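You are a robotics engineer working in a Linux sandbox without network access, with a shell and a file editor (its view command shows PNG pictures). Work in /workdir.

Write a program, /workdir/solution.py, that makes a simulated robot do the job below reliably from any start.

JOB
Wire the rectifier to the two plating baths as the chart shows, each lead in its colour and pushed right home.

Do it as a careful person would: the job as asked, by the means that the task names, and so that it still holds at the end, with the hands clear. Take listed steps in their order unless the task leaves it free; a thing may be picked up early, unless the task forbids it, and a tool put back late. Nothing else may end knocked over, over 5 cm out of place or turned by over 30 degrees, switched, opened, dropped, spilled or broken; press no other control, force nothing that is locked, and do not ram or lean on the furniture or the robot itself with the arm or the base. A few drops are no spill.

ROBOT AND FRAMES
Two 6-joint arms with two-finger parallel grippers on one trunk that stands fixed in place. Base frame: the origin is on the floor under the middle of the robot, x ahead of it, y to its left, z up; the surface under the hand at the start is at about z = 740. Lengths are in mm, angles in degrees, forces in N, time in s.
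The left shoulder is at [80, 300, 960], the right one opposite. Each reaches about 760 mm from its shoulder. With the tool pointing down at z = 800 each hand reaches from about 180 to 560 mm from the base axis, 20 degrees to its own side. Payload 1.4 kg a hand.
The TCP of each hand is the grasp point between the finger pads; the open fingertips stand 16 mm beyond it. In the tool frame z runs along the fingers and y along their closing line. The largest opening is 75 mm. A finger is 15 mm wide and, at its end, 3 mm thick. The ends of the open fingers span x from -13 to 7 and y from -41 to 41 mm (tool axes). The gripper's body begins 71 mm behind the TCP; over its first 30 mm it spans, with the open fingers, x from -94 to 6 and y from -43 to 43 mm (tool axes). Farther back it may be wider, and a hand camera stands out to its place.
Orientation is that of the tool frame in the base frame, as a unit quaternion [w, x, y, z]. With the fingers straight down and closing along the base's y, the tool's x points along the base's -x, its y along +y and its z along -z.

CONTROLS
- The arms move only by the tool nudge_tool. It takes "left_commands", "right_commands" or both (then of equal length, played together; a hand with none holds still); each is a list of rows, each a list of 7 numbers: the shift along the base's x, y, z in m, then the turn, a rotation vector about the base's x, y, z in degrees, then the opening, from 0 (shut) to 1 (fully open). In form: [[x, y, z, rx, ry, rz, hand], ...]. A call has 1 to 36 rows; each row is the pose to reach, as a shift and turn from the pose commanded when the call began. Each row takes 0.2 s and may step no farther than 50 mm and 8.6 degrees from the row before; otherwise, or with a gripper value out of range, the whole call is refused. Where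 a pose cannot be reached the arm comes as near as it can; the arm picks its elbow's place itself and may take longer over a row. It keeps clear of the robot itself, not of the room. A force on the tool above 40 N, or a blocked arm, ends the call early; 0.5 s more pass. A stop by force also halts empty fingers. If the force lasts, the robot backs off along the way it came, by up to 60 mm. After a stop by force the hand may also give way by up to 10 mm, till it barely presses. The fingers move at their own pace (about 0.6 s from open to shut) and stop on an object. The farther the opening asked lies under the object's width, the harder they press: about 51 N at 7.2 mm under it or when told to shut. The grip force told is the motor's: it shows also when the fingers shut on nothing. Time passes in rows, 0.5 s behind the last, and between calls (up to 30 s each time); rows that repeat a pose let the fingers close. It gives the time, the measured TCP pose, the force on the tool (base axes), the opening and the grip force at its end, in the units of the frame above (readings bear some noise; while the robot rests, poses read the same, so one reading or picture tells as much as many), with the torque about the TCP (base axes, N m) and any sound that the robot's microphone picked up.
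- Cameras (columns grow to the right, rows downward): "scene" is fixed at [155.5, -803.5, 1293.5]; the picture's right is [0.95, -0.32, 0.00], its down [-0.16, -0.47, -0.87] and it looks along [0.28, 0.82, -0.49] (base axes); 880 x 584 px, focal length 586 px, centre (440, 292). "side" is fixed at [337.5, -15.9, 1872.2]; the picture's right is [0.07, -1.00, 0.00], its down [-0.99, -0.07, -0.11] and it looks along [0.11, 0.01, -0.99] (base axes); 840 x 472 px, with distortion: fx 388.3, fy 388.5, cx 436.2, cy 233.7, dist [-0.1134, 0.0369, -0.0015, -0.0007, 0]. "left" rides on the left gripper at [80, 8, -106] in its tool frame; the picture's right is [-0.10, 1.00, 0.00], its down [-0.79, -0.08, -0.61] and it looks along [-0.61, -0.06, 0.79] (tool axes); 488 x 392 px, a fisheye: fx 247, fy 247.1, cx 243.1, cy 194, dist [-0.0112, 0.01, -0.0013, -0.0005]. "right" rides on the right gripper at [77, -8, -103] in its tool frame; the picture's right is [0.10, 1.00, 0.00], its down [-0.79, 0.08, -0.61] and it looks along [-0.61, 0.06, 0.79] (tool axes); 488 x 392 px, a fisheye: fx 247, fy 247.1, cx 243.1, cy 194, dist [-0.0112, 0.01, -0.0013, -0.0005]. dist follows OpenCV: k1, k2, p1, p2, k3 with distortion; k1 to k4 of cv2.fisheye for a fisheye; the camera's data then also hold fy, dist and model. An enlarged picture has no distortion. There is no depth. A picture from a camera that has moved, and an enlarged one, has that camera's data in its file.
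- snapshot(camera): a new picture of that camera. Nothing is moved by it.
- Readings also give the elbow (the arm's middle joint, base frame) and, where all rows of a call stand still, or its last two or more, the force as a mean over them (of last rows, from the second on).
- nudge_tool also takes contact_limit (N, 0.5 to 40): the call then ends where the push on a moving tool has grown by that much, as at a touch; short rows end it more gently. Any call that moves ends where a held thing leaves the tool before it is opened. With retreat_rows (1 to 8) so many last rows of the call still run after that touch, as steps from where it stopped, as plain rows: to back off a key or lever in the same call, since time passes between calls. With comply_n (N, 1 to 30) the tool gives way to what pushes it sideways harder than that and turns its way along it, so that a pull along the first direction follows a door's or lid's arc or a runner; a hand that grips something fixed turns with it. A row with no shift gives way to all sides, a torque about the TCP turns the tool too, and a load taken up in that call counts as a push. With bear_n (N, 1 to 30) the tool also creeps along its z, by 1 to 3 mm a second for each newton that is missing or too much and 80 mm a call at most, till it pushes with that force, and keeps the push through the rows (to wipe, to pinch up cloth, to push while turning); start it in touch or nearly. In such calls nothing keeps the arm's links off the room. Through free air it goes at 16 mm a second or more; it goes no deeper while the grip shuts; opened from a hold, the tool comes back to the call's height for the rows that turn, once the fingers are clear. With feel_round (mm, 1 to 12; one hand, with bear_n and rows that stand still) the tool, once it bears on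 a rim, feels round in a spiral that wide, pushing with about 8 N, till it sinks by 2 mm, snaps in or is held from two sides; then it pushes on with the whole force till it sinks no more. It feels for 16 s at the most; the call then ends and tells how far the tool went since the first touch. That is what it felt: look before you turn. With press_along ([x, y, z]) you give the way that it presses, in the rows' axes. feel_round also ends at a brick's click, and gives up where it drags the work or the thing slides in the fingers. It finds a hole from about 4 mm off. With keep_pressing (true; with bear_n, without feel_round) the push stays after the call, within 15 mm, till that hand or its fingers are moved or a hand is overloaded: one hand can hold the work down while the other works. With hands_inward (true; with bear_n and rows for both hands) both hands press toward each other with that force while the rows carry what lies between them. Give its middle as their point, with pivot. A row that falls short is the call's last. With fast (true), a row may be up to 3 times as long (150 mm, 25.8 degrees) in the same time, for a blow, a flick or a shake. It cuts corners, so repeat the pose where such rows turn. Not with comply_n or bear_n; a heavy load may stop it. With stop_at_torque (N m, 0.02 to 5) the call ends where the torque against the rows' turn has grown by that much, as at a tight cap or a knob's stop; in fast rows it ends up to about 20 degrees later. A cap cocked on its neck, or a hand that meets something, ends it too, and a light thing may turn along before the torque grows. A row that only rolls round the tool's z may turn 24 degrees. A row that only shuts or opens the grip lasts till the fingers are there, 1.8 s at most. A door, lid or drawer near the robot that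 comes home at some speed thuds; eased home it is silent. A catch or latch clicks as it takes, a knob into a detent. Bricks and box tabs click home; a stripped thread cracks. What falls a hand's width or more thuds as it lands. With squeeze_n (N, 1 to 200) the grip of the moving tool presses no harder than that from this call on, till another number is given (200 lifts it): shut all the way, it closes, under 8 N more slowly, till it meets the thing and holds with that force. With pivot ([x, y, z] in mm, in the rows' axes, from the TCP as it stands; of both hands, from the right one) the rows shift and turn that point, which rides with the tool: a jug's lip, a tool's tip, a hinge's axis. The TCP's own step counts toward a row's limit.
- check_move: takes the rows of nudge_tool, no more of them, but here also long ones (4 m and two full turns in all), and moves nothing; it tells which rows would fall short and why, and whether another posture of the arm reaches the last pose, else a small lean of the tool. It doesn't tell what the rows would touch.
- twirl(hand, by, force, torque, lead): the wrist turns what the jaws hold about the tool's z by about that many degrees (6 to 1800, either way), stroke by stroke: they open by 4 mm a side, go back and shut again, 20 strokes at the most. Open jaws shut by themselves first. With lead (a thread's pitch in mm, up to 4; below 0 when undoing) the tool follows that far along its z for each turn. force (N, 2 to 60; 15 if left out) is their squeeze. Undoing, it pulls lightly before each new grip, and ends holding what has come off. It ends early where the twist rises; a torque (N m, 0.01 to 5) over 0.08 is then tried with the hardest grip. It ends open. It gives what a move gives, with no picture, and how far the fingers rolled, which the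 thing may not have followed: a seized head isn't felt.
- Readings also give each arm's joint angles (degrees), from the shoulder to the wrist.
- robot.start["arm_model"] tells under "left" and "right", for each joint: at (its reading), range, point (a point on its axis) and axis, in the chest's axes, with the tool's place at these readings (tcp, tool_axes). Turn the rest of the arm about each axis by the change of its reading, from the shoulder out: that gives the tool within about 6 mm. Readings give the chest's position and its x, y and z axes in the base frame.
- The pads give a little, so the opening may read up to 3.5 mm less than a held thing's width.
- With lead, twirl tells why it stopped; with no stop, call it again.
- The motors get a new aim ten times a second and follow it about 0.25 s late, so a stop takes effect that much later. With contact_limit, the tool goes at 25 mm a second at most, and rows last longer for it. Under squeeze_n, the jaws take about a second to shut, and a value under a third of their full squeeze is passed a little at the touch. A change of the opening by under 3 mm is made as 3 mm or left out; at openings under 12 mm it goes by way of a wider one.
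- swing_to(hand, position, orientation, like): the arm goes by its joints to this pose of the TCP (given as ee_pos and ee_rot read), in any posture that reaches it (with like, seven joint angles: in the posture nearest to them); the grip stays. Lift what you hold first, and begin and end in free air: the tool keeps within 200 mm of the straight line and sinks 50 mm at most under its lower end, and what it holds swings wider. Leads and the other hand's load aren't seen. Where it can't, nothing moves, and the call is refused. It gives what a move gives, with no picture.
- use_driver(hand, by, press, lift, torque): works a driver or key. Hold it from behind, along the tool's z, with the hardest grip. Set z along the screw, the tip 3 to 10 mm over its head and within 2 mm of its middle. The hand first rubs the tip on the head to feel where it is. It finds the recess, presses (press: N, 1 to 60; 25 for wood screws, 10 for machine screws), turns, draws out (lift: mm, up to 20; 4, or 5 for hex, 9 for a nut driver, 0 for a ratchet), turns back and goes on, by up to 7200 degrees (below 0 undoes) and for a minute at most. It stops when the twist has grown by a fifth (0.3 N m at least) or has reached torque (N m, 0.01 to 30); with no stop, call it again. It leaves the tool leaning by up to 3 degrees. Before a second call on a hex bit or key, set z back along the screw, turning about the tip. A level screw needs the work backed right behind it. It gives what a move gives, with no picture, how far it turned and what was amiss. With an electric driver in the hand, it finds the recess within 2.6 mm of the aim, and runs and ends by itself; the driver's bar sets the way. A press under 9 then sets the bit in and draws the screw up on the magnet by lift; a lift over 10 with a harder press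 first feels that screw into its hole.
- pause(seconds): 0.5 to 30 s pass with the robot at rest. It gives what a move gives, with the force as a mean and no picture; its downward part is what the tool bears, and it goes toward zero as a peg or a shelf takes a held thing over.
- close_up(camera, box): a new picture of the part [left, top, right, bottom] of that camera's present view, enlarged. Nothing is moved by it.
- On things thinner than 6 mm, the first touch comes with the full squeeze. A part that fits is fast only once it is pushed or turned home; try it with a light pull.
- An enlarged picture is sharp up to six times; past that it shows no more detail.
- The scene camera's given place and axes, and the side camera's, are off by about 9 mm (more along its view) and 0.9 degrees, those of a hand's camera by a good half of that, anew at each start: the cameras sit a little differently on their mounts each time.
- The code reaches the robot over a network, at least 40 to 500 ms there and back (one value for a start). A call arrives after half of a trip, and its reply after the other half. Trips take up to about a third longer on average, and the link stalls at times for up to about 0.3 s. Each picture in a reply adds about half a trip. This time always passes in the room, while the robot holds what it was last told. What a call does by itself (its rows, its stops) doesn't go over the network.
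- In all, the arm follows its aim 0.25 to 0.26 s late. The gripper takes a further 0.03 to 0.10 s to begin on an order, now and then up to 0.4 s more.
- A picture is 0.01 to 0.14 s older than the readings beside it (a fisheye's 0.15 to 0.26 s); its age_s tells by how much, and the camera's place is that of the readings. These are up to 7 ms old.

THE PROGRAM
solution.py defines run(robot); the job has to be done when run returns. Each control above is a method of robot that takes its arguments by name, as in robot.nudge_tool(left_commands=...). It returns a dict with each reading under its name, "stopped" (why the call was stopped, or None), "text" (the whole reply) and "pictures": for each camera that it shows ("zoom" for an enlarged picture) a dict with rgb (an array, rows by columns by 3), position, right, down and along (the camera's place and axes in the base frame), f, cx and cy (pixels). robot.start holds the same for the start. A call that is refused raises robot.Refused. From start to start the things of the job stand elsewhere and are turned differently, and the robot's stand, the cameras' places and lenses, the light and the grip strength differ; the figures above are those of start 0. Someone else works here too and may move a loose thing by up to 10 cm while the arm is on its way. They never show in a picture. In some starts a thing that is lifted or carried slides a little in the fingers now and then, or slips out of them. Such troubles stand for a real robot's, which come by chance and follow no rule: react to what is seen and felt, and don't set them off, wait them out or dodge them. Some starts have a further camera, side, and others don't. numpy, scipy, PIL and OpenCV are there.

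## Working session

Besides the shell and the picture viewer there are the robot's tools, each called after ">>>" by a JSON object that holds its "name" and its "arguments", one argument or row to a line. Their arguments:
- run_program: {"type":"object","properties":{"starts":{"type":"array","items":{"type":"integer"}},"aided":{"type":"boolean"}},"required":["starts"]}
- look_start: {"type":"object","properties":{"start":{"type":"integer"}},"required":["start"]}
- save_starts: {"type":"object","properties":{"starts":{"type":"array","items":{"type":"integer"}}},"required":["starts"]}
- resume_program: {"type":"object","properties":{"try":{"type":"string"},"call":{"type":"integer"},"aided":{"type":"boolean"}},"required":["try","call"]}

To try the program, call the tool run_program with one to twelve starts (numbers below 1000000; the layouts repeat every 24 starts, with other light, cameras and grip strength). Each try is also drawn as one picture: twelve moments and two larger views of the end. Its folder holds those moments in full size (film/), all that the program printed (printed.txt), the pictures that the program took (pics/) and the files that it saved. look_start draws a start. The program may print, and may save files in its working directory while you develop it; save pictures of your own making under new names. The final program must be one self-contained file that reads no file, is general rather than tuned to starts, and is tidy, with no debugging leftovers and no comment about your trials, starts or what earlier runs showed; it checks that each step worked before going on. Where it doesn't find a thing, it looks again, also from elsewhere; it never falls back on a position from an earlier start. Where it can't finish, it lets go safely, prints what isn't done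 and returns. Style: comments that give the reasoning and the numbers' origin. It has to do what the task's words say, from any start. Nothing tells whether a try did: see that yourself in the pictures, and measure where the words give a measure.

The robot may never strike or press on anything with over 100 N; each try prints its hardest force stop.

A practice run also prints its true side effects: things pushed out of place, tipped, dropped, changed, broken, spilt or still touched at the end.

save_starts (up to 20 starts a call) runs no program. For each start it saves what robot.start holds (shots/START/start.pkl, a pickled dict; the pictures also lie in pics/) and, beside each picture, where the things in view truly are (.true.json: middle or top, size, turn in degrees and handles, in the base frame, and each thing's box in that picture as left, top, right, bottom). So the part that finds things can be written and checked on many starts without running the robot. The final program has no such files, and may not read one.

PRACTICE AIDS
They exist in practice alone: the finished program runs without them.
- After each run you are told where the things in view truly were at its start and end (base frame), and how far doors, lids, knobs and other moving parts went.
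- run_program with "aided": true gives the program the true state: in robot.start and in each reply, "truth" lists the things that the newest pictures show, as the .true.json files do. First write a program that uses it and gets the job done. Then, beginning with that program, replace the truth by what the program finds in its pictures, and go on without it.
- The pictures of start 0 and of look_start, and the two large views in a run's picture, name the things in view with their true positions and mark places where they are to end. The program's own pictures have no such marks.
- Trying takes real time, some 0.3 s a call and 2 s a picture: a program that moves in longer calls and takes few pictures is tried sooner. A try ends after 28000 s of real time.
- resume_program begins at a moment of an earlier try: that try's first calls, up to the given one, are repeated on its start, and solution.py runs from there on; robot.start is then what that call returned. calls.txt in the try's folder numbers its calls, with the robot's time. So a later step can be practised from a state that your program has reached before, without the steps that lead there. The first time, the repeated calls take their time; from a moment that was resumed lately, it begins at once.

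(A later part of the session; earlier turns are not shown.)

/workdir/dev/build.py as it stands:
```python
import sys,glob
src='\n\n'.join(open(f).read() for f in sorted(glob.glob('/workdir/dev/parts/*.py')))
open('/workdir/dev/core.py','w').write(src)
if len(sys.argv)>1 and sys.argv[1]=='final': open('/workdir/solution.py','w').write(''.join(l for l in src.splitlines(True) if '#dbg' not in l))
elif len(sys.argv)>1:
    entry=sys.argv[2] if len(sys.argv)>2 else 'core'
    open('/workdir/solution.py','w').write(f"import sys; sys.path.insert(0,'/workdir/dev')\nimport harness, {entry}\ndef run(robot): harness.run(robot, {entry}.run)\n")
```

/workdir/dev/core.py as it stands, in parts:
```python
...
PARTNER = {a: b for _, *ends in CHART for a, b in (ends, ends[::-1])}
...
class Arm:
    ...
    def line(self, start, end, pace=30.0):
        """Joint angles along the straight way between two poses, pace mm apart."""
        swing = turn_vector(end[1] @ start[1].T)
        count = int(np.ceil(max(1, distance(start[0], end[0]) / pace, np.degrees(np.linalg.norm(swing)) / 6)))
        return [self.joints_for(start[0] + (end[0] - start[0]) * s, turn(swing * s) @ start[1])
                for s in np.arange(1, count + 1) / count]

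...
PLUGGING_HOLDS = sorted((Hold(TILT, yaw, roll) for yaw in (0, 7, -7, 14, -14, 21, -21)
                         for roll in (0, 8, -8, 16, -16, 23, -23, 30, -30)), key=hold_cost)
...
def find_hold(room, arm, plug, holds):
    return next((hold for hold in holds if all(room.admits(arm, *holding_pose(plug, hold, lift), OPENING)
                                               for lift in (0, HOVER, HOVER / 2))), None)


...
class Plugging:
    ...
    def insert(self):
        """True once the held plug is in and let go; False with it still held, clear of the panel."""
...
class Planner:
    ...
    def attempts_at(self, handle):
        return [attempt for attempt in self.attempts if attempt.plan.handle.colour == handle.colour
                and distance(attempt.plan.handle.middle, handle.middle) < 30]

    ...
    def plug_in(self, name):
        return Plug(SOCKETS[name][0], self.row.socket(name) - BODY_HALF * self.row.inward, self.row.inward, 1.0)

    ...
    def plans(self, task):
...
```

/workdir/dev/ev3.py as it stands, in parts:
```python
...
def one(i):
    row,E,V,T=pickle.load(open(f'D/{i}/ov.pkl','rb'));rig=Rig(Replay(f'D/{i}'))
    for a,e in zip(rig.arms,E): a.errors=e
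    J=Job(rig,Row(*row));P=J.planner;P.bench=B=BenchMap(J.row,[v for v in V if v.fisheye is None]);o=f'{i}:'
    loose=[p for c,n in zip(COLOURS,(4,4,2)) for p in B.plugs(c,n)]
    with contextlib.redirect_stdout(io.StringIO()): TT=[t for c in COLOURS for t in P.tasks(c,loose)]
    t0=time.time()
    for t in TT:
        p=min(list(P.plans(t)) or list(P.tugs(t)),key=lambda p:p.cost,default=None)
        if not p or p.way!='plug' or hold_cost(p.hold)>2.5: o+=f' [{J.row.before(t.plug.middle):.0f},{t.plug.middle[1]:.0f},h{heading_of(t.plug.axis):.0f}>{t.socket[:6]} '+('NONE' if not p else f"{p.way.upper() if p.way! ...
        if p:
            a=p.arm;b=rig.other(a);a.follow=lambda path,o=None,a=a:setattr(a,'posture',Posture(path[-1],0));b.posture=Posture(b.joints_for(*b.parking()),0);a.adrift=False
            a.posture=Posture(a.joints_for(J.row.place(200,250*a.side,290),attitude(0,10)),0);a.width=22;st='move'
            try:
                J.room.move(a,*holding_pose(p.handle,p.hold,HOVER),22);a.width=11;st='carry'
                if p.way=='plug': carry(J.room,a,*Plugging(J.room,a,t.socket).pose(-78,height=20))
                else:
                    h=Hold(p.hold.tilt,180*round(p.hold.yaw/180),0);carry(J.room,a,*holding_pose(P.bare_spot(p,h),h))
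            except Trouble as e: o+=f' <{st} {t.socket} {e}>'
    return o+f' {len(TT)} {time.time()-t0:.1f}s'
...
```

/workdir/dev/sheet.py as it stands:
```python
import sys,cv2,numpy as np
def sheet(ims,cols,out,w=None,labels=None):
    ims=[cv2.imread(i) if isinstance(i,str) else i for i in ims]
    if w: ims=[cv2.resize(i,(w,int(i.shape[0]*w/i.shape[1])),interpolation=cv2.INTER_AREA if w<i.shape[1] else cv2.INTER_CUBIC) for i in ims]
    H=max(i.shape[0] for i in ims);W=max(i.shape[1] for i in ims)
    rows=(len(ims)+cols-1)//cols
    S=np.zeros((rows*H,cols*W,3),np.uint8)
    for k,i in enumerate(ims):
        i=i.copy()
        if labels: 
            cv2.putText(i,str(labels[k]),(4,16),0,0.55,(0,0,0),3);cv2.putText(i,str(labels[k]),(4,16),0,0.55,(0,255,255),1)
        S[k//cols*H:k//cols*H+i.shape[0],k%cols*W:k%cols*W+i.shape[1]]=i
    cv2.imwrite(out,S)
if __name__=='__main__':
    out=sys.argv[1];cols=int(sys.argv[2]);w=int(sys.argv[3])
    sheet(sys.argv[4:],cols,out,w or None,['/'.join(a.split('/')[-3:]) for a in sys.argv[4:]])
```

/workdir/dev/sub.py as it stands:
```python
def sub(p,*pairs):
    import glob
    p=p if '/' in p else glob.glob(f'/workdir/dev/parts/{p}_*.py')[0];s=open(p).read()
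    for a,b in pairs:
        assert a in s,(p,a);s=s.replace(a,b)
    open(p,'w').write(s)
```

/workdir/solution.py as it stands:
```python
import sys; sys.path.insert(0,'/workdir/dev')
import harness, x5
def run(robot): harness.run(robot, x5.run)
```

>>> {"name": "resume_program", "arguments": {
  "try": "028_start14",
  "call": 507,
  "aided": true
}}

```text
start 14: the program ran to its end; ended at 1074 s after 134 calls; force stops 0; side effects: none; picture: runs/030_start14/film.png
truly, at the start (base frame, mm): red lead middle [425.0, 96.0, 742.0]; red plug middle [397.0, 346.0, 746.0], turned 93.0 degrees; red plug middle [468.0, -150.0, 746.0], turned 50.0 degrees; black lead middle [283.0, 44.0, 742.0]; black plug middle [289.0, 295.0, 746.0], turned 93.0 degrees; black plug middle [254.0, -207.0, 746.0], turned 78.0 degrees; yellow lead middle [438.0, -48.0, 743.0]; yellow plug middle [456.0, 194.0, 746.0], turned 125.0 degrees; yellow plug middle [426.0, -287.0, 746.0], turned -179.0 degrees; black lead middle [329.0, -60.0, 743.0]; black plug middle [385.0, 186.0, 746.0], turned 57.0 degrees; black plug middle [233.0, -291.0, 746.0], turned -111.0 degrees; red lead middle [303.0, -151.0, 742.0]; red plug middle [322.0, 100.0, 746.0], turned 88.0 degrees; red plug middle [285.0, -402.0, 746.0], turned 83.0 degrees
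truly, at the end (base frame, mm): red lead middle [425.0, 138.0, 776.0]; red plug middle [479.0, 320.0, 785.0], turned -84.0 degrees; red plug middle [479.0, 112.0, 785.0], turned 88.0 degrees; black lead middle [409.0, 95.0, 766.0]; black plug middle [479.0, 250.0, 785.0], turned -69.0 degrees; black plug middle [479.0, 56.0, 785.0], turned 89.0 degrees; yellow lead middle [411.0, -92.0, 772.0]; yellow plug middle [479.0, -112.0, 785.0], turned 89.0 degrees; yellow plug middle [479.0, -237.0, 785.0], turned 131.0 degrees; black lead middle [403.0, -120.0, 776.0]; black plug middle [479.0, -56.0, 785.0], turned 51.0 degrees; black plug middle [479.0, -295.0, 785.0], turned 175.0 degrees; red lead middle [407.0, -151.0, 767.0]; red plug middle [479.0, 0.0, 785.0], turned 48.0 degrees; red plug middle [479.0, -353.0, 785.0], turned -113.0 degrees
```

```bash
cd /workdir && dev/s 030 14 0 400 150 | grep -v "push\|is home\| out "; cd runs/030_start14; python3 /workdir/dev/sheet.py /workdir/v/a.png 2 800 d/*map.jpg; cd /workdir/dev; python3 ev3.py
```

```text
  10    loose
  10    plan tug [272.  14.] gold work left (10, 0, 0) -8.4
  16    down [-0.47  2.37  4.22] (10, 0, 0) 0.0
  17    shut [-0.93 11.33  4.21] 0.0
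  18 Starting this step over: the left hand has no proper hold (opening 0.0 mm).
  28    loose
  28    plan tug [215.  -2.] gold work left (42.0, 0, 0) -9.5
  34    down [ 0.29 -0.47  2.41] (42.0, 0, 0) 0.0
  35    shut [ 0.78 -0.2   2.14] 1.8
  36    lay down [ 353.56 -262.72  746.  ] -95.45941614136258
  45    lag 21.8
  46 Starting this step over: the lead is caught on something.
  58    loose b(122,-79,h64,0.91)
  58    plan plug [370. -79.] gold work right (42.0, 0, 0) 20.0
  63    hover [0.5 3.5 0. ] 1.5 0.88
  67    down [-1.11  0.94  0.01] (42.0, 0, 0) 0.0
  68    shut [-0.93 -0.13  0.43] 11.0
  80    held [-2.05  0.   -1.03] 45.0 0.92 disc [-0.04  4.2   0.4 ] 0.94 room 11.6
  83    lined [-3.71  0.13 -0.74]
  84    touch [ 7.63 -0.58  0.42]
  84    in  right [ 7.63 -0.58  0.42]
  87    > heard: snap
 134 wall 383 cpu 24
multiprocessing.pool.RemoteTraceback: 
"""
Traceback (most recent call last):
  File "/workdir/dev/ev3.py", line 5, in one
    row,E,V,T=pickle.load(open(f'D/{i}/ov.pkl','rb'));rig=Rig(Replay(f'D/{i}'))
                          ~~~~^^^^^^^^^^^^^^^^^^^^^^
FileNotFoundError: [Errno 2] No such file or directory: 'D/0/ov.pkl'
"""

The above exception was the direct cause of the following exception:

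Traceback (most recent call last):
  File "/workdir/dev/ev3.py", line 24, in <module>
    with Pool(2) as p: print('\n'.join(p.map(one,range(24))))
                                       ~~~~~^^^^^^^^^^^^^^^
FileNotFoundError: [Errno 2] No such file or directory: 'D/0/ov.pkl'
```

View /workdir/v/a.png

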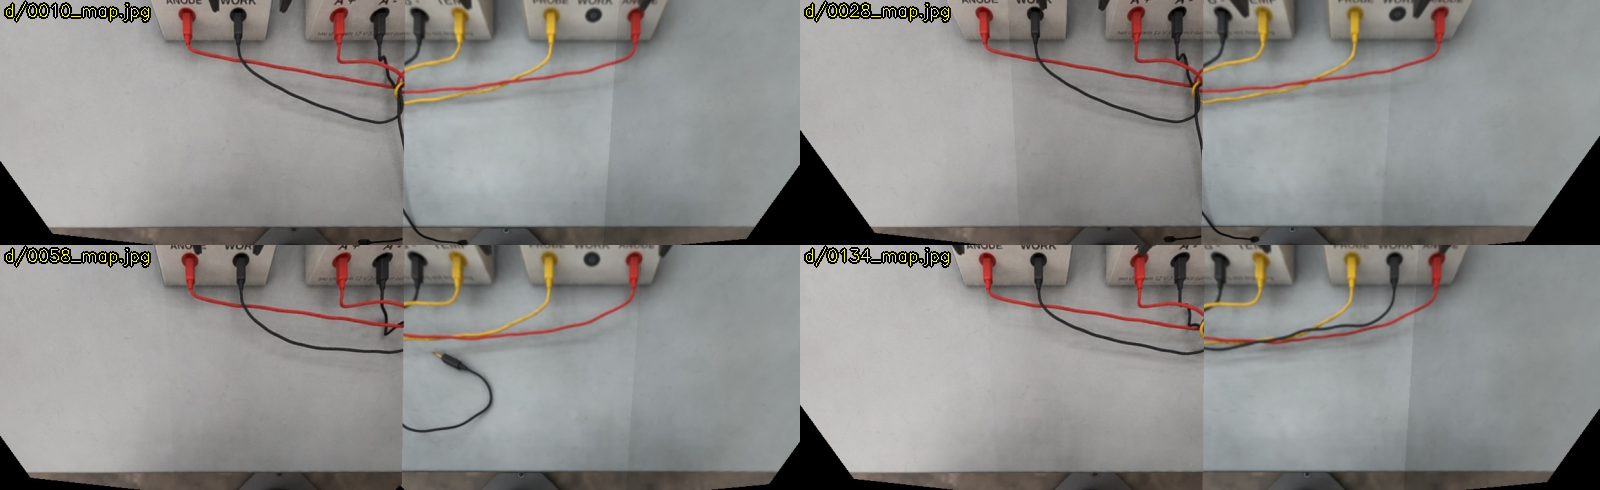

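```bash
cd /workdir && sed -i 's/min(list(P.plans(t)) or list(P.tugs(t)),/min(P.plans(t),/' dev/ev3.py && python3 dev/ev3.py; awk 'length>120 && !/#dbg/{print FILENAME": "FNR}' dev/parts/*.py; python3 -m pyflakes dev/core.py 2>&1 | head -3; python3 - <<'E'
import re,collections
s=''.join(l for l in open('/workdir/dev/core.py') if '#dbg' not in l)
code=re.sub(r'""".*?"""','',s,flags=re.S);code=re.sub(r'#.*','',code);code=re.sub(r'(?<!f)"[^"\n]*"','',code)
c=collections.Counter(re.findall(r'[A-Za-z_]\w*',code))
defs=set(re.findall(r'def (\w+)',code))|set(re.findall(r'\b([A-Z][A-Z_]+)\b',code))|set(re.findall(r'self\.(\w+)',code))
print([d for d in defs if c[d]==1])
E
```

```text
0: [198,-221,h-108>gold a SHIFT0,0] [56,-176,h-90>gold p 21,8] [55,308,h112>temp SHIFT180,0] 10 2.4s
1: 10 2.3s
2: 10 2.5s
3: [17,-414,h-87>gold a 7,23] 10 2.1s
4: 10 2.5s
5: 10 2.2s
6: 10 2.8s
7: [148,265,h107>degrea -14,16] 10 2.0s
8: 10 2.4s
9: 10 2.0s
10: [88,-263,h-104>gold a 21,8] [12,-166,h-85>A+ 21,30] 10 2.4s
11: 10 2.6s
12: [36,-229,h-94>gold a 21,23] [-6,430,h78>degrea -14,-30] 10 2.5s
13: 10 1.9s
14: [255,-287,h-125>gold w 21,-30] [106,186,h78>B- SHIFT0,-30] [33,196,h100>temp -7,-23] 10 2.6s
15: 10 1.8s
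16: 10 2.1s
17: 10 2.6s
18: 10 1.7s
19: 10 2.8s
20: [252,226,h84>degrea -7,30] [168,-239,h-105>gold p 21,-16] 10 2.9s
21: 10 2.6s
22: [9,383,h77>degrea TUG-20,0] 10 2.6s
23: 10 2.2s
dev/parts/h_job.py: 201
python3.13: No module named pyflakes
['MORPH_ELLIPSE', 'INTER_AREA', 'CHAIN_APPROX_NONE', 'MORPH_OPEN', 'RETR_LIST', 'MORPH_CLOSE', 'INTER_LINEAR']
```

```bash
cd /workdir/dev && python3 - <<'E'
from sub import sub
sub('h',('''                if any(all(find_hold(self.room, taker, each, PLUGGING_HOLDS[:1]) for each in swung) for taker in takers):
''','''                if any(all(find_hold(self.room, taker, each, PLUGGING_HOLDS[:1]) for each in swung)
                       for taker in takers):
'''),('ROUNDS = 26 ','ROUNDS = 36 '),
('''        begun = {b: self.plug_in(a) for line in lines for a, b in (line, line[::-1]) if a in self.seated}
''','''        begun = {PARTNER[name]: self.plug_in(name) for line in lines for name in line if name in self.seated}
'''),('''        loose = [plug for plug in loose if plug.score > 0.68 or not self.attempts_at(plug)]
''','''        loose = [plug for plug in loose if plug.score > 0.68 or not self.attempts_at(plug)]     # faint ones get one go
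'''),('''    def plans(self, task):
''','''    def plans(self, task):
        """The ways to get on with a task; where it would endanger the other end, that is moved first."""
'''))
E
python3 build.py final; awk 'length>120' ../solution.py; grep -n "DBG\|dbg\|print" ../solution.py; wc -l ../solution.py; python3 -c "import sys;sys.path.insert(0,'/workdir');import solution"
```

```text
1244:            print(f"The push at {self.name} was broken off: {trouble}.")
1536:                print(f"Starting this step over: {trouble}.")
1567:            print(f"There is no plug in {name}.")
1570:            print(f"The {SOCKETS[name][0]} plug is {'home' if home else 'short of home'} in {name}.")
1677:        print(f"Stopped: {trouble}.")
1679:    print(f"Not done: no plug is right home in {', '.join(undone)}." if undone else "All five leads are plugged in.")
1679 ../solution.py
```

>>> {"name": "run_program", "arguments": {
  "starts": [121,102,104,105,107,115,119,110,114,100]
}}

```text
start 121: the program ran to its end; ended at 1258 s after 662 calls; force stops 0; side effects: none; picture: runs/031_start121/film.png
truly, at the start (base frame, mm): red lead middle [383.0, 166.0, 743.0]; red plug middle [325.0, 411.0, 746.0], turned -9.0 degrees; red plug middle [440.0, -79.0, 746.0], turned 84.0 degrees; black lead middle [334.0, 161.0, 742.0]; black plug middle [379.0, 409.0, 746.0], turned 89.0 degrees; black plug middle [294.0, -87.0, 746.0], turned 72.0 degrees; yellow lead middle [455.0, -87.0, 742.0]; yellow plug middle [461.0, 165.0, 746.0], turned 77.0 degrees; yellow plug middle [448.0, -339.0, 746.0], turned 92.0 degrees; black lead middle [302.0, -131.0, 743.0]; black plug middle [299.0, 120.0, 746.0], turned -89.0 degrees; black plug middle [294.0, -383.0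, 746.0], turned 42.0 degrees; red lead middle [341.0, 10.0, 743.0]; red plug middle [326.0, 262.0, 746.0], turned -83.0 degrees; red plug middle [351.0, -242.0, 746.0], turned 74.0 degrees
truly, at the end (base frame, mm): red lead middle [425.0, 200.0, 779.0]; red plug middle [479.0, 370.0, 785.0], turned -90.0 degrees; red plug middle [479.0, 162.0, 785.0], turned 92.0 degrees; black lead middle [355.0, 189.0, 757.0]; black plug middle [479.0, 300.0, 785.0], turned -8.0 degrees; black plug middle [479.0, 106.0, 785.0], turned 54.0 degrees; yellow lead middle [350.0, -129.0, 760.0]; yellow plug middle [479.0, -62.0, 785.0], turned 37.0 degrees; yellow plug middle [479.0, -187.0, 785.0], turned 109.0 degrees; black lead middle [358.0, -138.0, 761.0]; black plug middle [479.0, -6.0, 785.0], turned 45.0 degrees; black plug middle [479.0, -245.0, 785.0], turned 150.0 degrees; red lead middle [416.0, -98.0, 774.0]; red plug middle [479.0, 50.0, 785.0], turned 122.0 degrees; red plug middle [479.0, -303.0, 785.0], turned -102.0 degrees
The red plug is home in B+.
The yellow plug is home in gold probe.
The red plug is home in A+.
The black plug is home in B-.
The black plug is home in degreasing work.
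Starting this step over: the left hand has no proper hold (opening 0.0 mm).
Starting this step over: the right hand's move ended early (stopped in row 5 (right hand): the arm was blocked (hand on something outside); the commanded pose is now the measured one).
Starting this step over: the left hand has no proper hold (opening 0.0 mm).
Starting this step over: the lead is caught on something.
The yellow plug is home in temp.
The black plug is home in A-.
The red plug is home in gold anode.
The black plug is home in gold work.
The red plug is home in degreasing anode.
The red plug is home in degreasing anode.
The black plug is home in degreasing work.
The red plug is home in A+.
The black plug is home in A-.
The red plug is home in B+.
The black plug is home in B-.
The yellow plug is home in temp.
The yellow plug is home in gold probe.
The black plug is home in gold work.
The red plug is home in gold anode.
All five leads are plugged in.

start 102: the program ran to its end; ended at 1079 s after 566 calls; force stops 0; side effects: none; picture: runs/031_start102/film.png
truly, at the start (base frame, mm): red lead middle [371.0, 51.0, 742.0]; red plug middle [339.0, 301.0, 746.0], turned 96.0 degrees; red plug middle [402.0, -199.0, 746.0], turned 79.0 degrees; black lead middle [297.0, 67.0, 742.0]; black plug middle [297.0, 319.0, 746.0], turned 84.0 degrees; black plug middle [285.0, -185.0, 746.0], turned 80.0 degrees; yellow lead middle [419.0, -49.0, 742.0]; yellow plug middle [377.0, 200.0, 746.0], turned 88.0 degrees; yellow plug middle [460.0, -297.0, 746.0], turned 102.0 degrees; black lead middle [342.0, -180.0, 742.0]; black plug middle [353.0, 72.0, 746.0], turned 79.0 degrees; black plug middle [330.0, -432.0, 746.0], turned 69.0 degrees; red lead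 middle [320.0, -30.0, 742.0]; red plug middle [341.0, 221.0, 746.0], turned 86.0 degrees; red plug middle [298.0, -281.0, 746.0], turned 68.0 degrees
truly, at the end (base frame, mm): red lead middle [421.0, 139.0, 777.0]; red plug middle [479.0, 320.0, 785.0], turned -89.0 degrees; red plug middle [479.0, 112.0, 785.0], turned -91.0 degrees; black lead middle [355.0, 144.0, 760.0]; black plug middle [479.0, 250.0, 785.0], turned 2.0 degrees; black plug middle [479.0, 56.0, 785.0], turned 110.0 degrees; yellow lead middle [420.0, -98.0, 768.0]; yellow plug middle [479.0, -112.0, 785.0], turned 85.0 degrees; yellow plug middle [479.0, -237.0, 785.0], turned -62.0 degrees; black lead middle [409.0, -118.0, 761.0]; black plug middle [479.0, -56.0, 785.0], turned 80.0 degrees; black plug middle [479.0, -295.0, 785.0], turned -170.0 degrees; red lead middle [417.0, -154.0, 759.0]; red plug middle [479.0, 0.0, 785.0], turned 75.0 degrees; red plug middle [479.0, -353.0, 785.0], turned -25.0 degrees
The red plug is home in A+.
Starting this step over: the right hand has no proper hold (opening 0.6 mm).
The yellow plug is home in temp.
The black plug is home in B-.
The red plug is home in B+.
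The black plug is home in A-.
The yellow plug is home in gold probe.
The black plug is home in gold work.
The black plug is home in degreasing work.
The red plug is home in degreasing anode.
The red plug is home in gold anode.
The red plug is home in degreasing anode.
The black plug is home in degreasing work.
The red plug is home in A+.
The black plug is home in A-.
The red plug is home in B+.
The black plug is home in B-.
The yellow plug is home in temp.
The yellow plug is home in gold probe.
The black plug is home in gold work.
The red plug is home in gold anode.
All five leads are plugged in.

start 104: the program ran to its end; ended at 1171 s after 578 calls; force stops 0; side effects: none; picture: runs/031_start104/film.png
truly, at the start (base frame, mm): red lead middle [399.0, 142.0, 742.0]; red plug middle [422.0, 393.0, 746.0], turned -160.0 degrees; red plug middle [377.0, -109.0, 746.0], turned -97.0 degrees; black lead middle [292.0, 63.0, 742.0]; black plug middle [286.0, 315.0, 746.0], turned 85.0 degrees; black plug middle [297.0, -189.0, 746.0], turned 73.0 degrees; yellow lead middle [365.0, 62.0, 742.0]; yellow plug middle [324.0, 311.0, 746.0], turned 93.0 degrees; yellow plug middle [404.0, -187.0, 746.0], turned 100.0 degrees; black lead middle [266.0, -29.0, 742.0]; black plug middle [244.0, 222.0, 746.0], turned 89.0 degrees; black plug middle [287.0, -280.0, 746.0], turned 77.0 degrees; red lead middle [323.0, -53.0, 742.0]; red plug middle [311.0, 199.0, 746.0], turned 101.0 degrees; red plug middle [336.0, -305.0, 746.0], turned 71.0 degrees
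truly, at the end (base frame, mm): red lead middle [422.0, 242.0, 758.0]; red plug middle [479.0, 370.0, 785.0], turned 174.0 degrees; red plug middle [479.0, 162.0, 785.0], turned 110.0 degrees; black lead middle [353.0, 191.0, 761.0]; black plug middle [479.0, 300.0, 785.0], turned -177.0 degrees; black plug middle [479.0, 106.0, 785.0], turned -172.0 degrees; yellow lead middle [351.0, -136.0, 759.0]; yellow plug middle [479.0, -62.0, 785.0], turned -79.0 degrees; yellow plug middle [479.0, -187.0, 785.0], turned 118.0 degrees; black lead middle [356.0, -130.0, 762.0]; black plug middle [479.0, -6.0, 785.0], turned 7.0 degrees; black plug middle [479.0, -245.0, 785.0], turned 46.0 degrees; red lead middle [386.0, -129.0, 759.0]; red plug middle [479.0, 50.0, 785.0], turned 30.0 degrees; red plug middle [479.0, -303.0, 785.0], turned -15.0 degrees
The red plug is home in A+.
The yellow plug is home in temp.
The red plug is home in B+.
The black plug is home in A-.
The black plug is home in B-.
The yellow plug is home in gold probe.
The red plug is home in gold anode.
The push at degreasing work was broken off: the left hand's move ended early (stopped in row 6 (left hand): the arm was blocked; the commanded pose is now the measured one).
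The black plug is home in degreasing work.
The black plug is home in gold work.
The red plug is home in degreasing anode.
The red plug is home in degreasing anode.
The black plug is home in degreasing work.
The red plug is home in A+.
The black plug is home in A-.
The red plug is home in B+.
The black plug is home in B-.
The yellow plug is home in temp.
The yellow plug is home in gold probe.
The black plug is home in gold work.
The red plug is home in gold anode.
All five leads are plugged in.

start 105: the program ran to its end; ended at 1141 s after 623 calls; force stops 0; side effects: none; picture: runs/031_start105/film.png
truly, at the start (base frame, mm): red lead middle [383.0, 127.0, 742.0]; red plug middle [356.0, 378.0, 746.0], turned 97.0 degrees; red plug middle [412.0, -123.0, 746.0], turned 49.0 degrees; black lead middle [264.0, 40.0, 742.0]; black plug middle [270.0, 291.0, 746.0], turned 25.0 degrees; black plug middle [256.0, -211.0, 746.0], turned 164.0 degrees; yellow lead middle [392.0, 78.0, 744.0]; yellow plug middle [458.0, 312.0, 746.0], turned 146.0 degrees; yellow plug middle [352.0, -158.0, 746.0], turned 173.0 degrees; black lead middle [277.0, -157.0, 743.0]; black plug middle [222.0, 85.0, 746.0], turned -66.0 degrees; black plug middle [296.0, -408.0, 746.0], turned 111.0 degrees; red lead middle [426.0, -5.0, 742.0]; red plug middle [397.0, 245.0, 746.0], turned 107.0 degrees; red plug middle [458.0, -255.0, 746.0], turned 91.0 degrees
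truly, at the end (base frame, mm): red lead middle [418.0, 145.0, 770.0]; red plug middle [479.0, 320.0, 785.0], turned 88.0 degrees; red plug middle [479.0, 111.0, 785.0], turned 103.0 degrees; black lead middle [402.0, 84.0, 776.0]; black plug middle [479.0, 250.0, 785.0], turned 94.0 degrees; black plug middle [479.0, 56.0, 785.0], turned 107.0 degrees; yellow lead middle [423.0, -92.0, 768.0]; yellow plug middle [479.0, -112.0, 785.0], turned 61.0 degrees; yellow plug middle [479.0, -237.0, 785.0], turned -95.0 degrees; black lead middle [366.0, -152.0, 761.0]; black plug middle [479.0, -56.0, 785.0], turned 5.0 degrees; black plug middle [479.0, -295.0, 785.0], turned -137.0 degrees; red lead middle [412.0, -167.0, 756.0]; red plug middle [479.0, 0.0, 785.0], turned 87.0 degrees; red plug middle [479.0, -353.0, 785.0], turned -65.0 degrees
The yellow plug is home in temp.
Starting this step over: the left hand has no proper hold (opening 0.0 mm).
The red plug is home in B+.
The red plug is home in A+.
The black plug is home in A-.
The black plug is home in B-.
The red plug is home in degreasing anode.
The black plug is home in gold work.
The yellow plug is home in gold probe.
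The red plug is home in gold anode.
The black plug is home in degreasing work.
The red plug is home in degreasing anode.
The black plug is home in degreasing work.
The red plug is home in A+.
The black plug is home in A-.
The red plug is home in B+.
The black plug is home in B-.
The yellow plug is home in temp.
The yellow plug is home in gold probe.
The black plug is home in gold work.
The red plug is home in gold anode.
All five leads are plugged in.

start 107: the program ran to its end; ended at 1058 s after 521 calls; force stops 0; side effects: none; picture: runs/031_start107/film.png
truly, at the start (base frame, mm): red lead middle [379.0, 79.0, 743.0]; red plug middle [321.0, 324.0, 746.0], turned 99.0 degrees; red plug middle [443.0, -164.0, 746.0], turned -72.0 degrees; black lead middle [261.0, 40.0, 742.0]; black plug middle [240.0, 291.0, 746.0], turned 88.0 degrees; black plug middle [281.0, -211.0, 746.0], turned 77.0 degrees; yellow lead middle [440.0, -46.0, 743.0]; yellow plug middle [458.0, 199.0, 746.0], turned 116.0 degrees; yellow plug middle [426.0, -292.0, 746.0], turned -58.0 degrees; black lead middle [237.0, -178.0, 742.0]; black plug middle [225.0, 74.0, 746.0], turned 86.0 degrees; black plug middle [249.0, -430.0, 746.0], turned 75.0 degrees; red lead middle [416.0, -184.0, 743.0]; red plug middle [431.0, 62.0, 746.0], turned -81.0 degrees; red plug middle [389.0, -432.0, 746.0], turned 14.0 degrees
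truly, at the end (base frame, mm): red lead middle [356.0, 201.0, 760.0]; red plug middle [479.0, 320.0, 785.0], turned -133.0 degrees; red plug middle [479.0, 112.0, 785.0], turned -142.0 degrees; black lead middle [353.0, 139.0, 761.0]; black plug middle [479.0, 250.0, 785.0], turned -150.0 degrees; black plug middle [479.0, 56.0, 785.0], turned 167.0 degrees; yellow lead middle [411.0, -116.0, 762.0]; yellow plug middle [479.0, -112.0, 785.0], turned 119.0 degrees; yellow plug middle [479.0, -237.0, 785.0], turned 62.0 degrees; black lead middle [357.0, -181.0, 760.0]; black plug middle [479.0, -56.0, 785.0], turned -28.0 degrees; black plug middle [479.0, -295.0, 785.0], turned 112.0 degrees; red lead middle [392.0, -186.0, 758.0]; red plug middle [479.0, 0.0, 785.0], turned -50.0 degrees; red plug middle [479.0, -353.0, 785.0], turned 84.0 degrees
The red plug is home in B+.
The yellow plug is home in temp.
The red plug is home in A+.
The black plug is home in A-.
The black plug is home in B-.
The yellow plug is home in gold probe.
The red plug is home in gold anode.
The red plug is home in degreasing anode.
The black plug is home in gold work.
The black plug is home in degreasing work.
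The red plug is home in degreasing anode.
The black plug is home in degreasing work.
The red plug is home in A+.
The black plug is home in A-.
The red plug is home in B+.
The black plug is home in B-.
The yellow plug is home in temp.
The yellow plug is home in gold probe.
The black plug is home in gold work.
The red plug is home in gold anode.
All five leads are plugged in.

start 115: the program ran to its end; ended at 1028 s after 559 calls; force stops 0; side effects: none; picture: runs/031_start115/film.png
truly, at the start (base frame, mm): red lead middle [428.0, 61.0, 742.0]; red plug middle [423.0, 313.0, 746.0], turned 90.0 degrees; red plug middle [404.0, -189.0, 746.0], turned 60.0 degrees; black lead middle [280.0, 42.0, 742.0]; black plug middle [276.0, 293.0, 746.0], turned 85.0 degrees; black plug middle [284.0, -210.0, 746.0], turned 73.0 degrees; yellow lead middle [444.0, -46.0, 742.0]; yellow plug middle [472.0, 205.0, 746.0], turned 65.0 degrees; yellow plug middle [444.0, -297.0, 746.0], turned 98.0 degrees; black lead middle [254.0, -51.0, 742.0]; black plug middle [243.0, 201.0, 746.0], turned 86.0 degrees; black plug middle [264.0, -302.0, 746.0], turned 74.0 degrees; red lead middle [398.0, -128.0, 742.0]; red plug middle [423.0, 123.0, 746.0], turned 79.0 degrees; red plug middle [375.0, -379.0, 746.0], turned 85.0 degrees
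truly, at the end (base frame, mm): red lead middle [425.0, 193.0, 772.0]; red plug middle [479.0, 370.0, 785.0], turned 92.0 degrees; red plug middle [479.0, 162.0, 785.0], turned 86.0 degrees; black lead middle [354.0, 188.0, 761.0]; black plug middle [479.0, 300.0, 785.0], turned 86.0 degrees; black plug middle [479.0, 106.0, 785.0], turned -159.0 degrees; yellow lead middle [355.0, -109.0, 760.0]; yellow plug middle [479.0, -62.0, 785.0], turned -70.0 degrees; yellow plug middle [479.0, -187.0, 785.0], turned 117.0 degrees; black lead middle [356.0, -129.0, 763.0]; black plug middle [479.0, -6.0, 785.0], turned 15.0 degrees; black plug middle [479.0, -245.0, 785.0], turned 66.0 degrees; red lead middle [420.0, -98.0, 765.0]; red plug middle [479.0, 50.0, 785.0], turned 100.0 degrees; red plug middle [479.0, -303.0, 785.0], turned -96.0 degrees
The yellow plug is home in temp.
The red plug is home in B+.
The red plug is home in A+.
The black plug is home in A-.
The black plug is home in B-.
The yellow plug is home in gold probe.
The red plug is home in gold anode.
The red plug is home in degreasing anode.
The black plug is home in degreasing work.
The black plug is home in gold work.
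The red plug is home in degreasing anode.
The black plug is home in degreasing work.
The red plug is home in A+.
The black plug is home in A-.
The red plug is home in B+.
The black plug is home in B-.
The yellow plug is home in temp.
The yellow plug is home in gold probe.
The black plug is home in gold work.
The red plug is home in gold anode.
All five leads are plugged in.

start 119: the program ran to its end; ended at 1247 s after 681 calls; force stops 0; side effects: none; picture: runs/031_start119/film.png
truly, at the start (base frame, mm): red lead middle [419.0, 48.0, 742.0]; red plug middle [386.0, 296.0, 746.0], turned -63.0 degrees; red plug middle [457.0, -199.0, 746.0], turned -4.0 degrees; black lead middle [252.0, -27.0, 742.0]; black plug middle [229.0, 224.0, 746.0], turned 5.0 degrees; black plug middle [273.0, -278.0, 746.0], turned 161.0 degrees; yellow lead middle [409.0, -159.0, 743.0]; yellow plug middle [446.0, 86.0, 746.0], turned 87.0 degrees; yellow plug middle [379.0, -405.0, 746.0], turned 95.0 degrees; black lead middle [290.0, -230.0, 743.0]; black plug middle [244.0, 18.0, 746.0], turned -79.0 degrees; black plug middle [334.0, -478.0, 746.0], turned 95.0 degrees; red lead middle [325.0, -99.0, 742.0]; red plug middle [326.0, 153.0, 746.0], turned 92.0 degrees; red plug middle [324.0, -351.0, 746.0], turned 67.0 degrees
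truly, at the end (base frame, mm): red lead middle [415.0, 96.0, 767.0]; red plug middle [479.0, 270.0, 785.0], turned -74.0 degrees; red plug middle [479.0, 61.0, 785.0], turned 94.0 degrees; black lead middle [373.0, 60.0, 760.0]; black plug middle [479.0, 200.0, 785.0], turned -67.0 degrees; black plug middle [479.0, 6.0, 785.0], turned 117.0 degrees; yellow lead middle [418.0, -137.0, 776.0]; yellow plug middle [479.0, -162.0, 785.0], turned 87.0 degrees; yellow plug middle [479.0, -287.0, 785.0], turned 89.0 degrees; black lead middle [412.0, -161.0, 776.0]; black plug middle [479.0, -106.0, 785.0], turned -77.0 degrees; black plug middle [479.0, -345.0, 785.0], turned -58.0 degrees; red lead middle [414.0, -200.0, 770.0]; red plug middle [479.0, -50.0, 785.0], turned -41.0 degrees; red plug middle [479.0, -403.0, 785.0], turned -123.0 degrees
The red plug is home in B+.
The black plug is home in B-.
The red plug is home in degreasing anode.
The black plug is home in A-.
The yellow plug is home in temp.
Starting this step over: the lead is caught on something.
Starting this step over: the red plug is not where it was seen.
Starting this step over: the lead is caught on something.
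Starting this step over: the lead is caught on something.
The red plug is home in A+.
The red plug is home in gold anode.
Starting this step over: the right hand has no proper hold (opening 14.3 mm).
The yellow plug is home in gold probe.
The black plug is home in degreasing work.
The black plug is home in gold work.
The red plug is home in degreasing anode.
The black plug is home in degreasing work.
The red plug is home in A+.
The black plug is home in A-.
The red plug is home in B+.
The black plug is home in B-.
The yellow plug is home in temp.
The yellow plug is home in gold probe.
The black plug is home in gold work.
The red plug is home in gold anode.
All five leads are plugged in.

start 110: the program ran to its end; ended at 1225 s after 645 calls; force stops 0; side effects: none; picture: runs/031_start110/film.png
truly, at the start (base frame, mm): red lead middle [425.0, 96.0, 742.0]; red plug middle [397.0, 346.0, 746.0], turned 93.0 degrees; red plug middle [468.0, -150.0, 746.0], turned 50.0 degrees; black lead middle [283.0, 44.0, 742.0]; black plug middle [289.0, 295.0, 746.0], turned 93.0 degrees; black plug middle [254.0, -207.0, 746.0], turned 78.0 degrees; yellow lead middle [438.0, -48.0, 743.0]; yellow plug middle [456.0, 194.0, 746.0], turned 125.0 degrees; yellow plug middle [426.0, -287.0, 746.0], turned -179.0 degrees; black lead middle [329.0, -60.0, 743.0]; black plug middle [385.0, 186.0, 746.0], turned 57.0 degrees; black plug middle [233.0, -291.0, 746.0], turned -111.0 degrees; red lead middle [303.0, -151.0, 742.0]; red plug middle [322.0, 100.0, 746.0], turned 88.0 degrees; red plug middle [285.0, -402.0, 746.0], turned 83.0 degrees
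truly, at the end (base frame, mm): red lead middle [424.0, 138.0, 773.0]; red plug middle [479.0, 319.0, 785.0], turned -89.0 degrees; red plug middle [479.0, 112.0, 785.0], turned 87.0 degrees; black lead middle [389.0, 96.0, 761.0]; black plug middle [479.0, 250.0, 785.0], turned -176.0 degrees; black plug middle [479.0, 56.0, 785.0], turned -113.0 degrees; yellow lead middle [403.0, -98.0, 762.0]; yellow plug middle [479.0, -112.0, 785.0], turned 73.0 degrees; yellow plug middle [479.0, -237.0, 785.0], turned 139.0 degrees; black lead middle [411.0, -116.0, 766.0]; black plug middle [479.0, -56.0, 785.0], turned -43.0 degrees; black plug middle [479.0, -295.0, 785.0], turned -112.0 degrees; red lead middle [410.0, -149.0, 767.0]; red plug middle [479.0, 0.0, 785.0], turned 74.0 degrees; red plug middle [479.0, -353.0, 785.0], turned -90.0 degrees
The black plug is home in B-.
The red plug is home in B+.
The black plug is home in A-.
The yellow plug is home in gold probe.
The black plug is home in gold work.
The yellow plug is home in temp.
Starting this step over: the lead is caught on something.
Starting this step over: the red plug is not where it was seen.
Starting this step over: the red plug is not where it was seen.
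The red plug is home in A+.
The red plug is home in degreasing anode.
The red plug is home in gold anode.
The push at degreasing work was broken off: the left hand's move ended early (stopped in row 6 (left hand): the arm was blocked; the commanded pose is now the measured one).
The black plug is home in degreasing work.
The red plug is home in degreasing anode.
The black plug is home in degreasing work.
The red plug is home in A+.
The black plug is home in A-.
The red plug is home in B+.
The black plug is home in B-.
The yellow plug is home in temp.
The yellow plug is home in gold probe.
The black plug is home in gold work.
The red plug is home in gold anode.
All five leads are plugged in.

start 114: the program ran to its end; ended at 882 s after 536 calls; force stops 0; side effects: none; picture: runs/031_start114/film.png
truly, at the start (base frame, mm): red lead middle [424.0, 33.0, 744.0]; red plug middle [451.0, 277.0, 746.0], turned 57.0 degrees; red plug middle [407.0, -206.0, 750.0], turned 169.0 degrees; black lead middle [369.0, 46.0, 742.0]; black plug middle [352.0, 297.0, 746.0], turned 85.0 degrees; black plug middle [386.0, -206.0, 746.0], turned 78.0 degrees; yellow lead middle [431.0, -196.0, 742.0]; yellow plug middle [432.0, 56.0, 746.0], turned 53.0 degrees; yellow plug middle [448.0, -447.0, 746.0], turned 96.0 degrees; black lead middle [307.0, -184.0, 742.0]; black plug middle [323.0, 67.0, 746.0], turned 80.0 degrees; black plug middle [291.0, -435.0, 746.0], turned 68.0 degrees; red lead middle [434.0, -152.0, 743.0]; red plug middle [486.0, 91.0, 746.0], turned 164.0 degrees; red plug middle [387.0, -394.0, 746.0], turned 74.0 degrees
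truly, at the end (base frame, mm): red lead middle [409.0, 150.0, 759.0]; red plug middle [529.0, 270.0, 785.0], turned 90.0 degrees; red plug middle [529.0, 62.0, 785.0], turned 90.0 degrees; black lead middle [421.0, 58.0, 766.0]; black plug middle [529.0, 200.0, 785.0], turned -58.0 degrees; black plug middle [529.0, 6.0, 785.0], turned 152.0 degrees; yellow lead middle [447.0, -235.0, 761.0]; yellow plug middle [529.0, -162.0, 785.0], turned 36.0 degrees; yellow plug middle [529.0, -287.0, 785.0], turned 64.0 degrees; black lead middle [436.0, -176.0, 773.0]; black plug middle [529.0, -106.0, 785.0], turned -53.0 degrees; black plug middle [529.0, -345.0, 785.0], turned -58.0 degrees; red lead middle [445.0, -227.0, 759.0]; red plug middle [529.0, -50.0, 785.0], turned -3.0 degrees; red plug middle [529.0, -403.0, 785.0], turned -126.0 degrees
The red plug is home in B+.
Starting this step over: the right hand's move ended early (stopped in row 4 (right hand): the arm was blocked; the commanded pose is now the measured one).
The yellow plug is home in temp.
The black plug is home in B-.
The yellow plug is home in gold probe.
The red plug is home in degreasing anode.
The red plug is home in A+.
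The black plug is home in A-.
The red plug is home in gold anode.
The black plug is home in degreasing work.
The black plug is home in gold work.
The red plug is home in degreasing anode.
The black plug is home in degreasing work.
The red plug is home in A+.
The black plug is home in A-.
The red plug is home in B+.
The black plug is home in B-.
The yellow plug is home in temp.
The yellow plug is home in gold probe.
The black plug is home in gold work.
The red plug is home in gold anode.
All five leads are plugged in.

start 100: the program ran to its end; ended at 1081 s after 532 calls; force stops 0; side effects: none; picture: runs/031_start100/film.png
truly, at the start (base frame, mm): red lead middle [424.0, 74.0, 742.0]; red plug middle [459.0, 324.0, 746.0], turned 75.0 degrees; red plug middle [401.0, -177.0, 746.0], turned 74.0 degrees; black lead middle [296.0, 202.0, 742.0]; black plug middle [287.0, 453.0, 746.0], turned 86.0 degrees; black plug middle [305.0, -50.0, 746.0], turned 74.0 degrees; yellow lead middle [451.0, -43.0, 742.0]; yellow plug middle [462.0, 209.0, 746.0], turned 82.0 degrees; yellow plug middle [444.0, -295.0, 746.0], turned 94.0 degrees; black lead middle [240.0, -81.0, 742.0]; black plug middle [248.0, 171.0, 746.0], turned 82.0 degrees; black plug middle [231.0, -333.0, 746.0], turned 70.0 degrees; red lead middle [363.0, -38.0, 742.0]; red plug middle [345.0, 213.0, 746.0], turned 102.0 degrees; red plug middle [381.0, -290.0, 746.0], turned 73.0 degrees
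truly, at the end (base frame, mm): red lead middle [364.0, 237.0, 761.0]; red plug middle [479.0, 370.0, 785.0], turned -143.0 degrees; red plug middle [479.0, 162.0, 785.0], turned 132.0 degrees; black lead middle [352.0, 192.0, 761.0]; black plug middle [479.0, 300.0, 785.0], turned -166.0 degrees; black plug middle [479.0, 106.0, 785.0], turned 137.0 degrees; yellow lead middle [355.0, -114.0, 760.0]; yellow plug middle [479.0, -62.0, 785.0], turned -52.0 degrees; yellow plug middle [479.0, -187.0, 785.0], turned 129.0 degrees; black lead middle [356.0, -130.0, 763.0]; black plug middle [479.0, -6.0, 785.0], turned 2.0 degrees; black plug middle [479.0, -245.0, 785.0], turned 66.0 degrees; red lead middle [390.0, -126.0, 759.0]; red plug middle [479.0, 50.0, 785.0], turned 25.0 degrees; red plug middle [479.0, -303.0, 785.0], turned 10.0 degrees
The yellow plug is home in temp.
The red plug is home in A+.
The red plug is home in B+.
The black plug is home in A-.
The black plug is home in B-.
The yellow plug is home in gold probe.
The red plug is home in gold anode.
Starting this step over: the left hand has no proper hold (opening 0.0 mm).
The red plug is home in degreasing anode.
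The black plug is home in degreasing work.
The black plug is home in gold work.
The red plug is home in degreasing anode.
The black plug is home in degreasing work.
The red plug is home in A+.
The black plug is home in A-.
The red plug is home in B+.
The black plug is home in B-.
The yellow plug is home in temp.
The yellow plug is home in gold probe.
The black plug is home in gold work.
The red plug is home in gold anode.
All five leads are plugged in.
```

View /workdir/runs/031_start119/film.png

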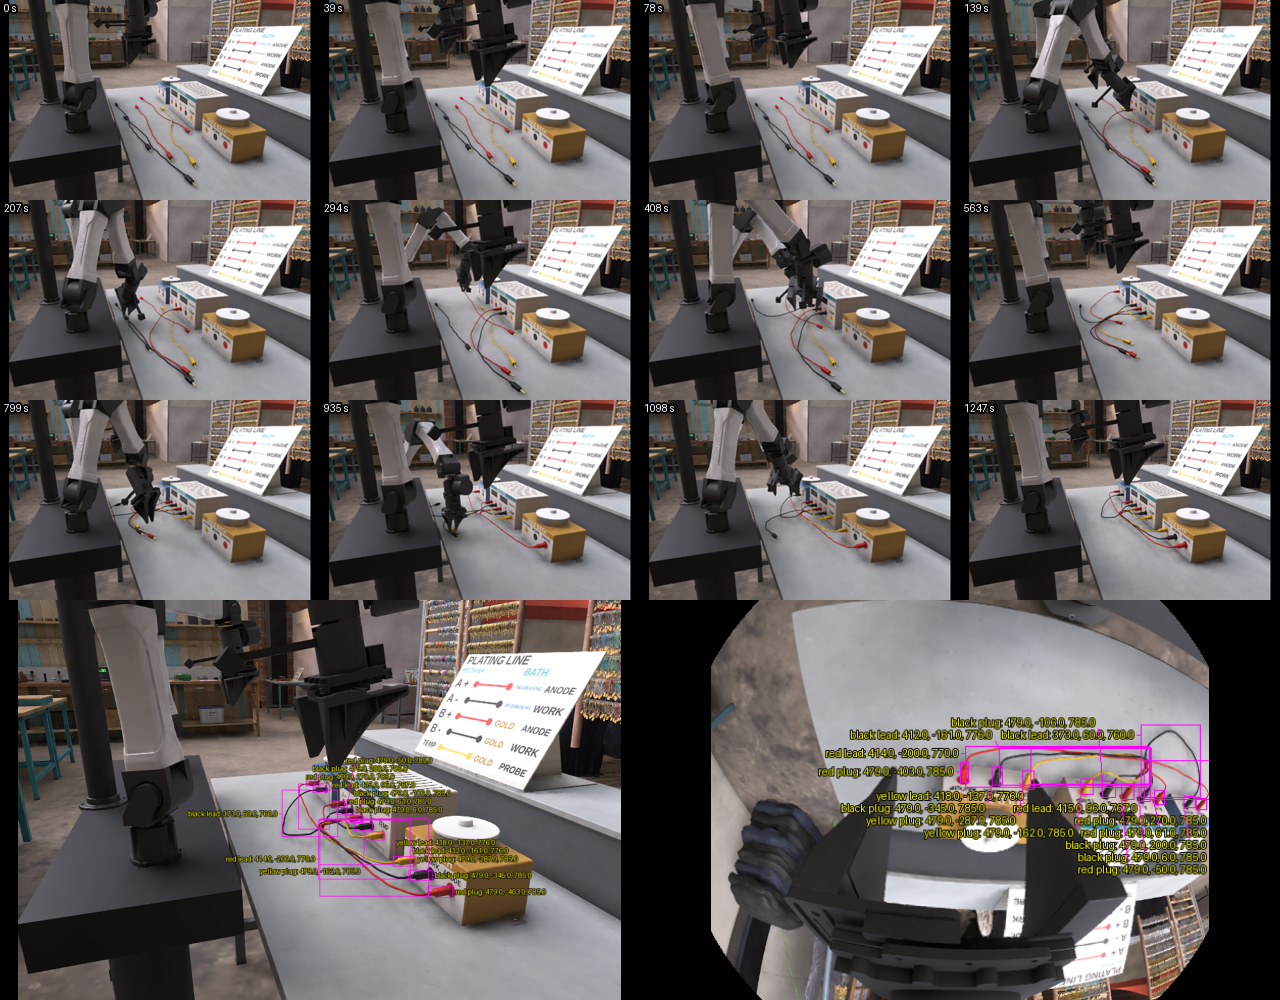

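```bash
cd /workdir && mkdir -p dev/keep && cp solution.py dev/keep/solution_031.py && cp -r dev/parts dev/keep/parts_031 && python3 dev/build.py dev
```

```text
(no output)
```

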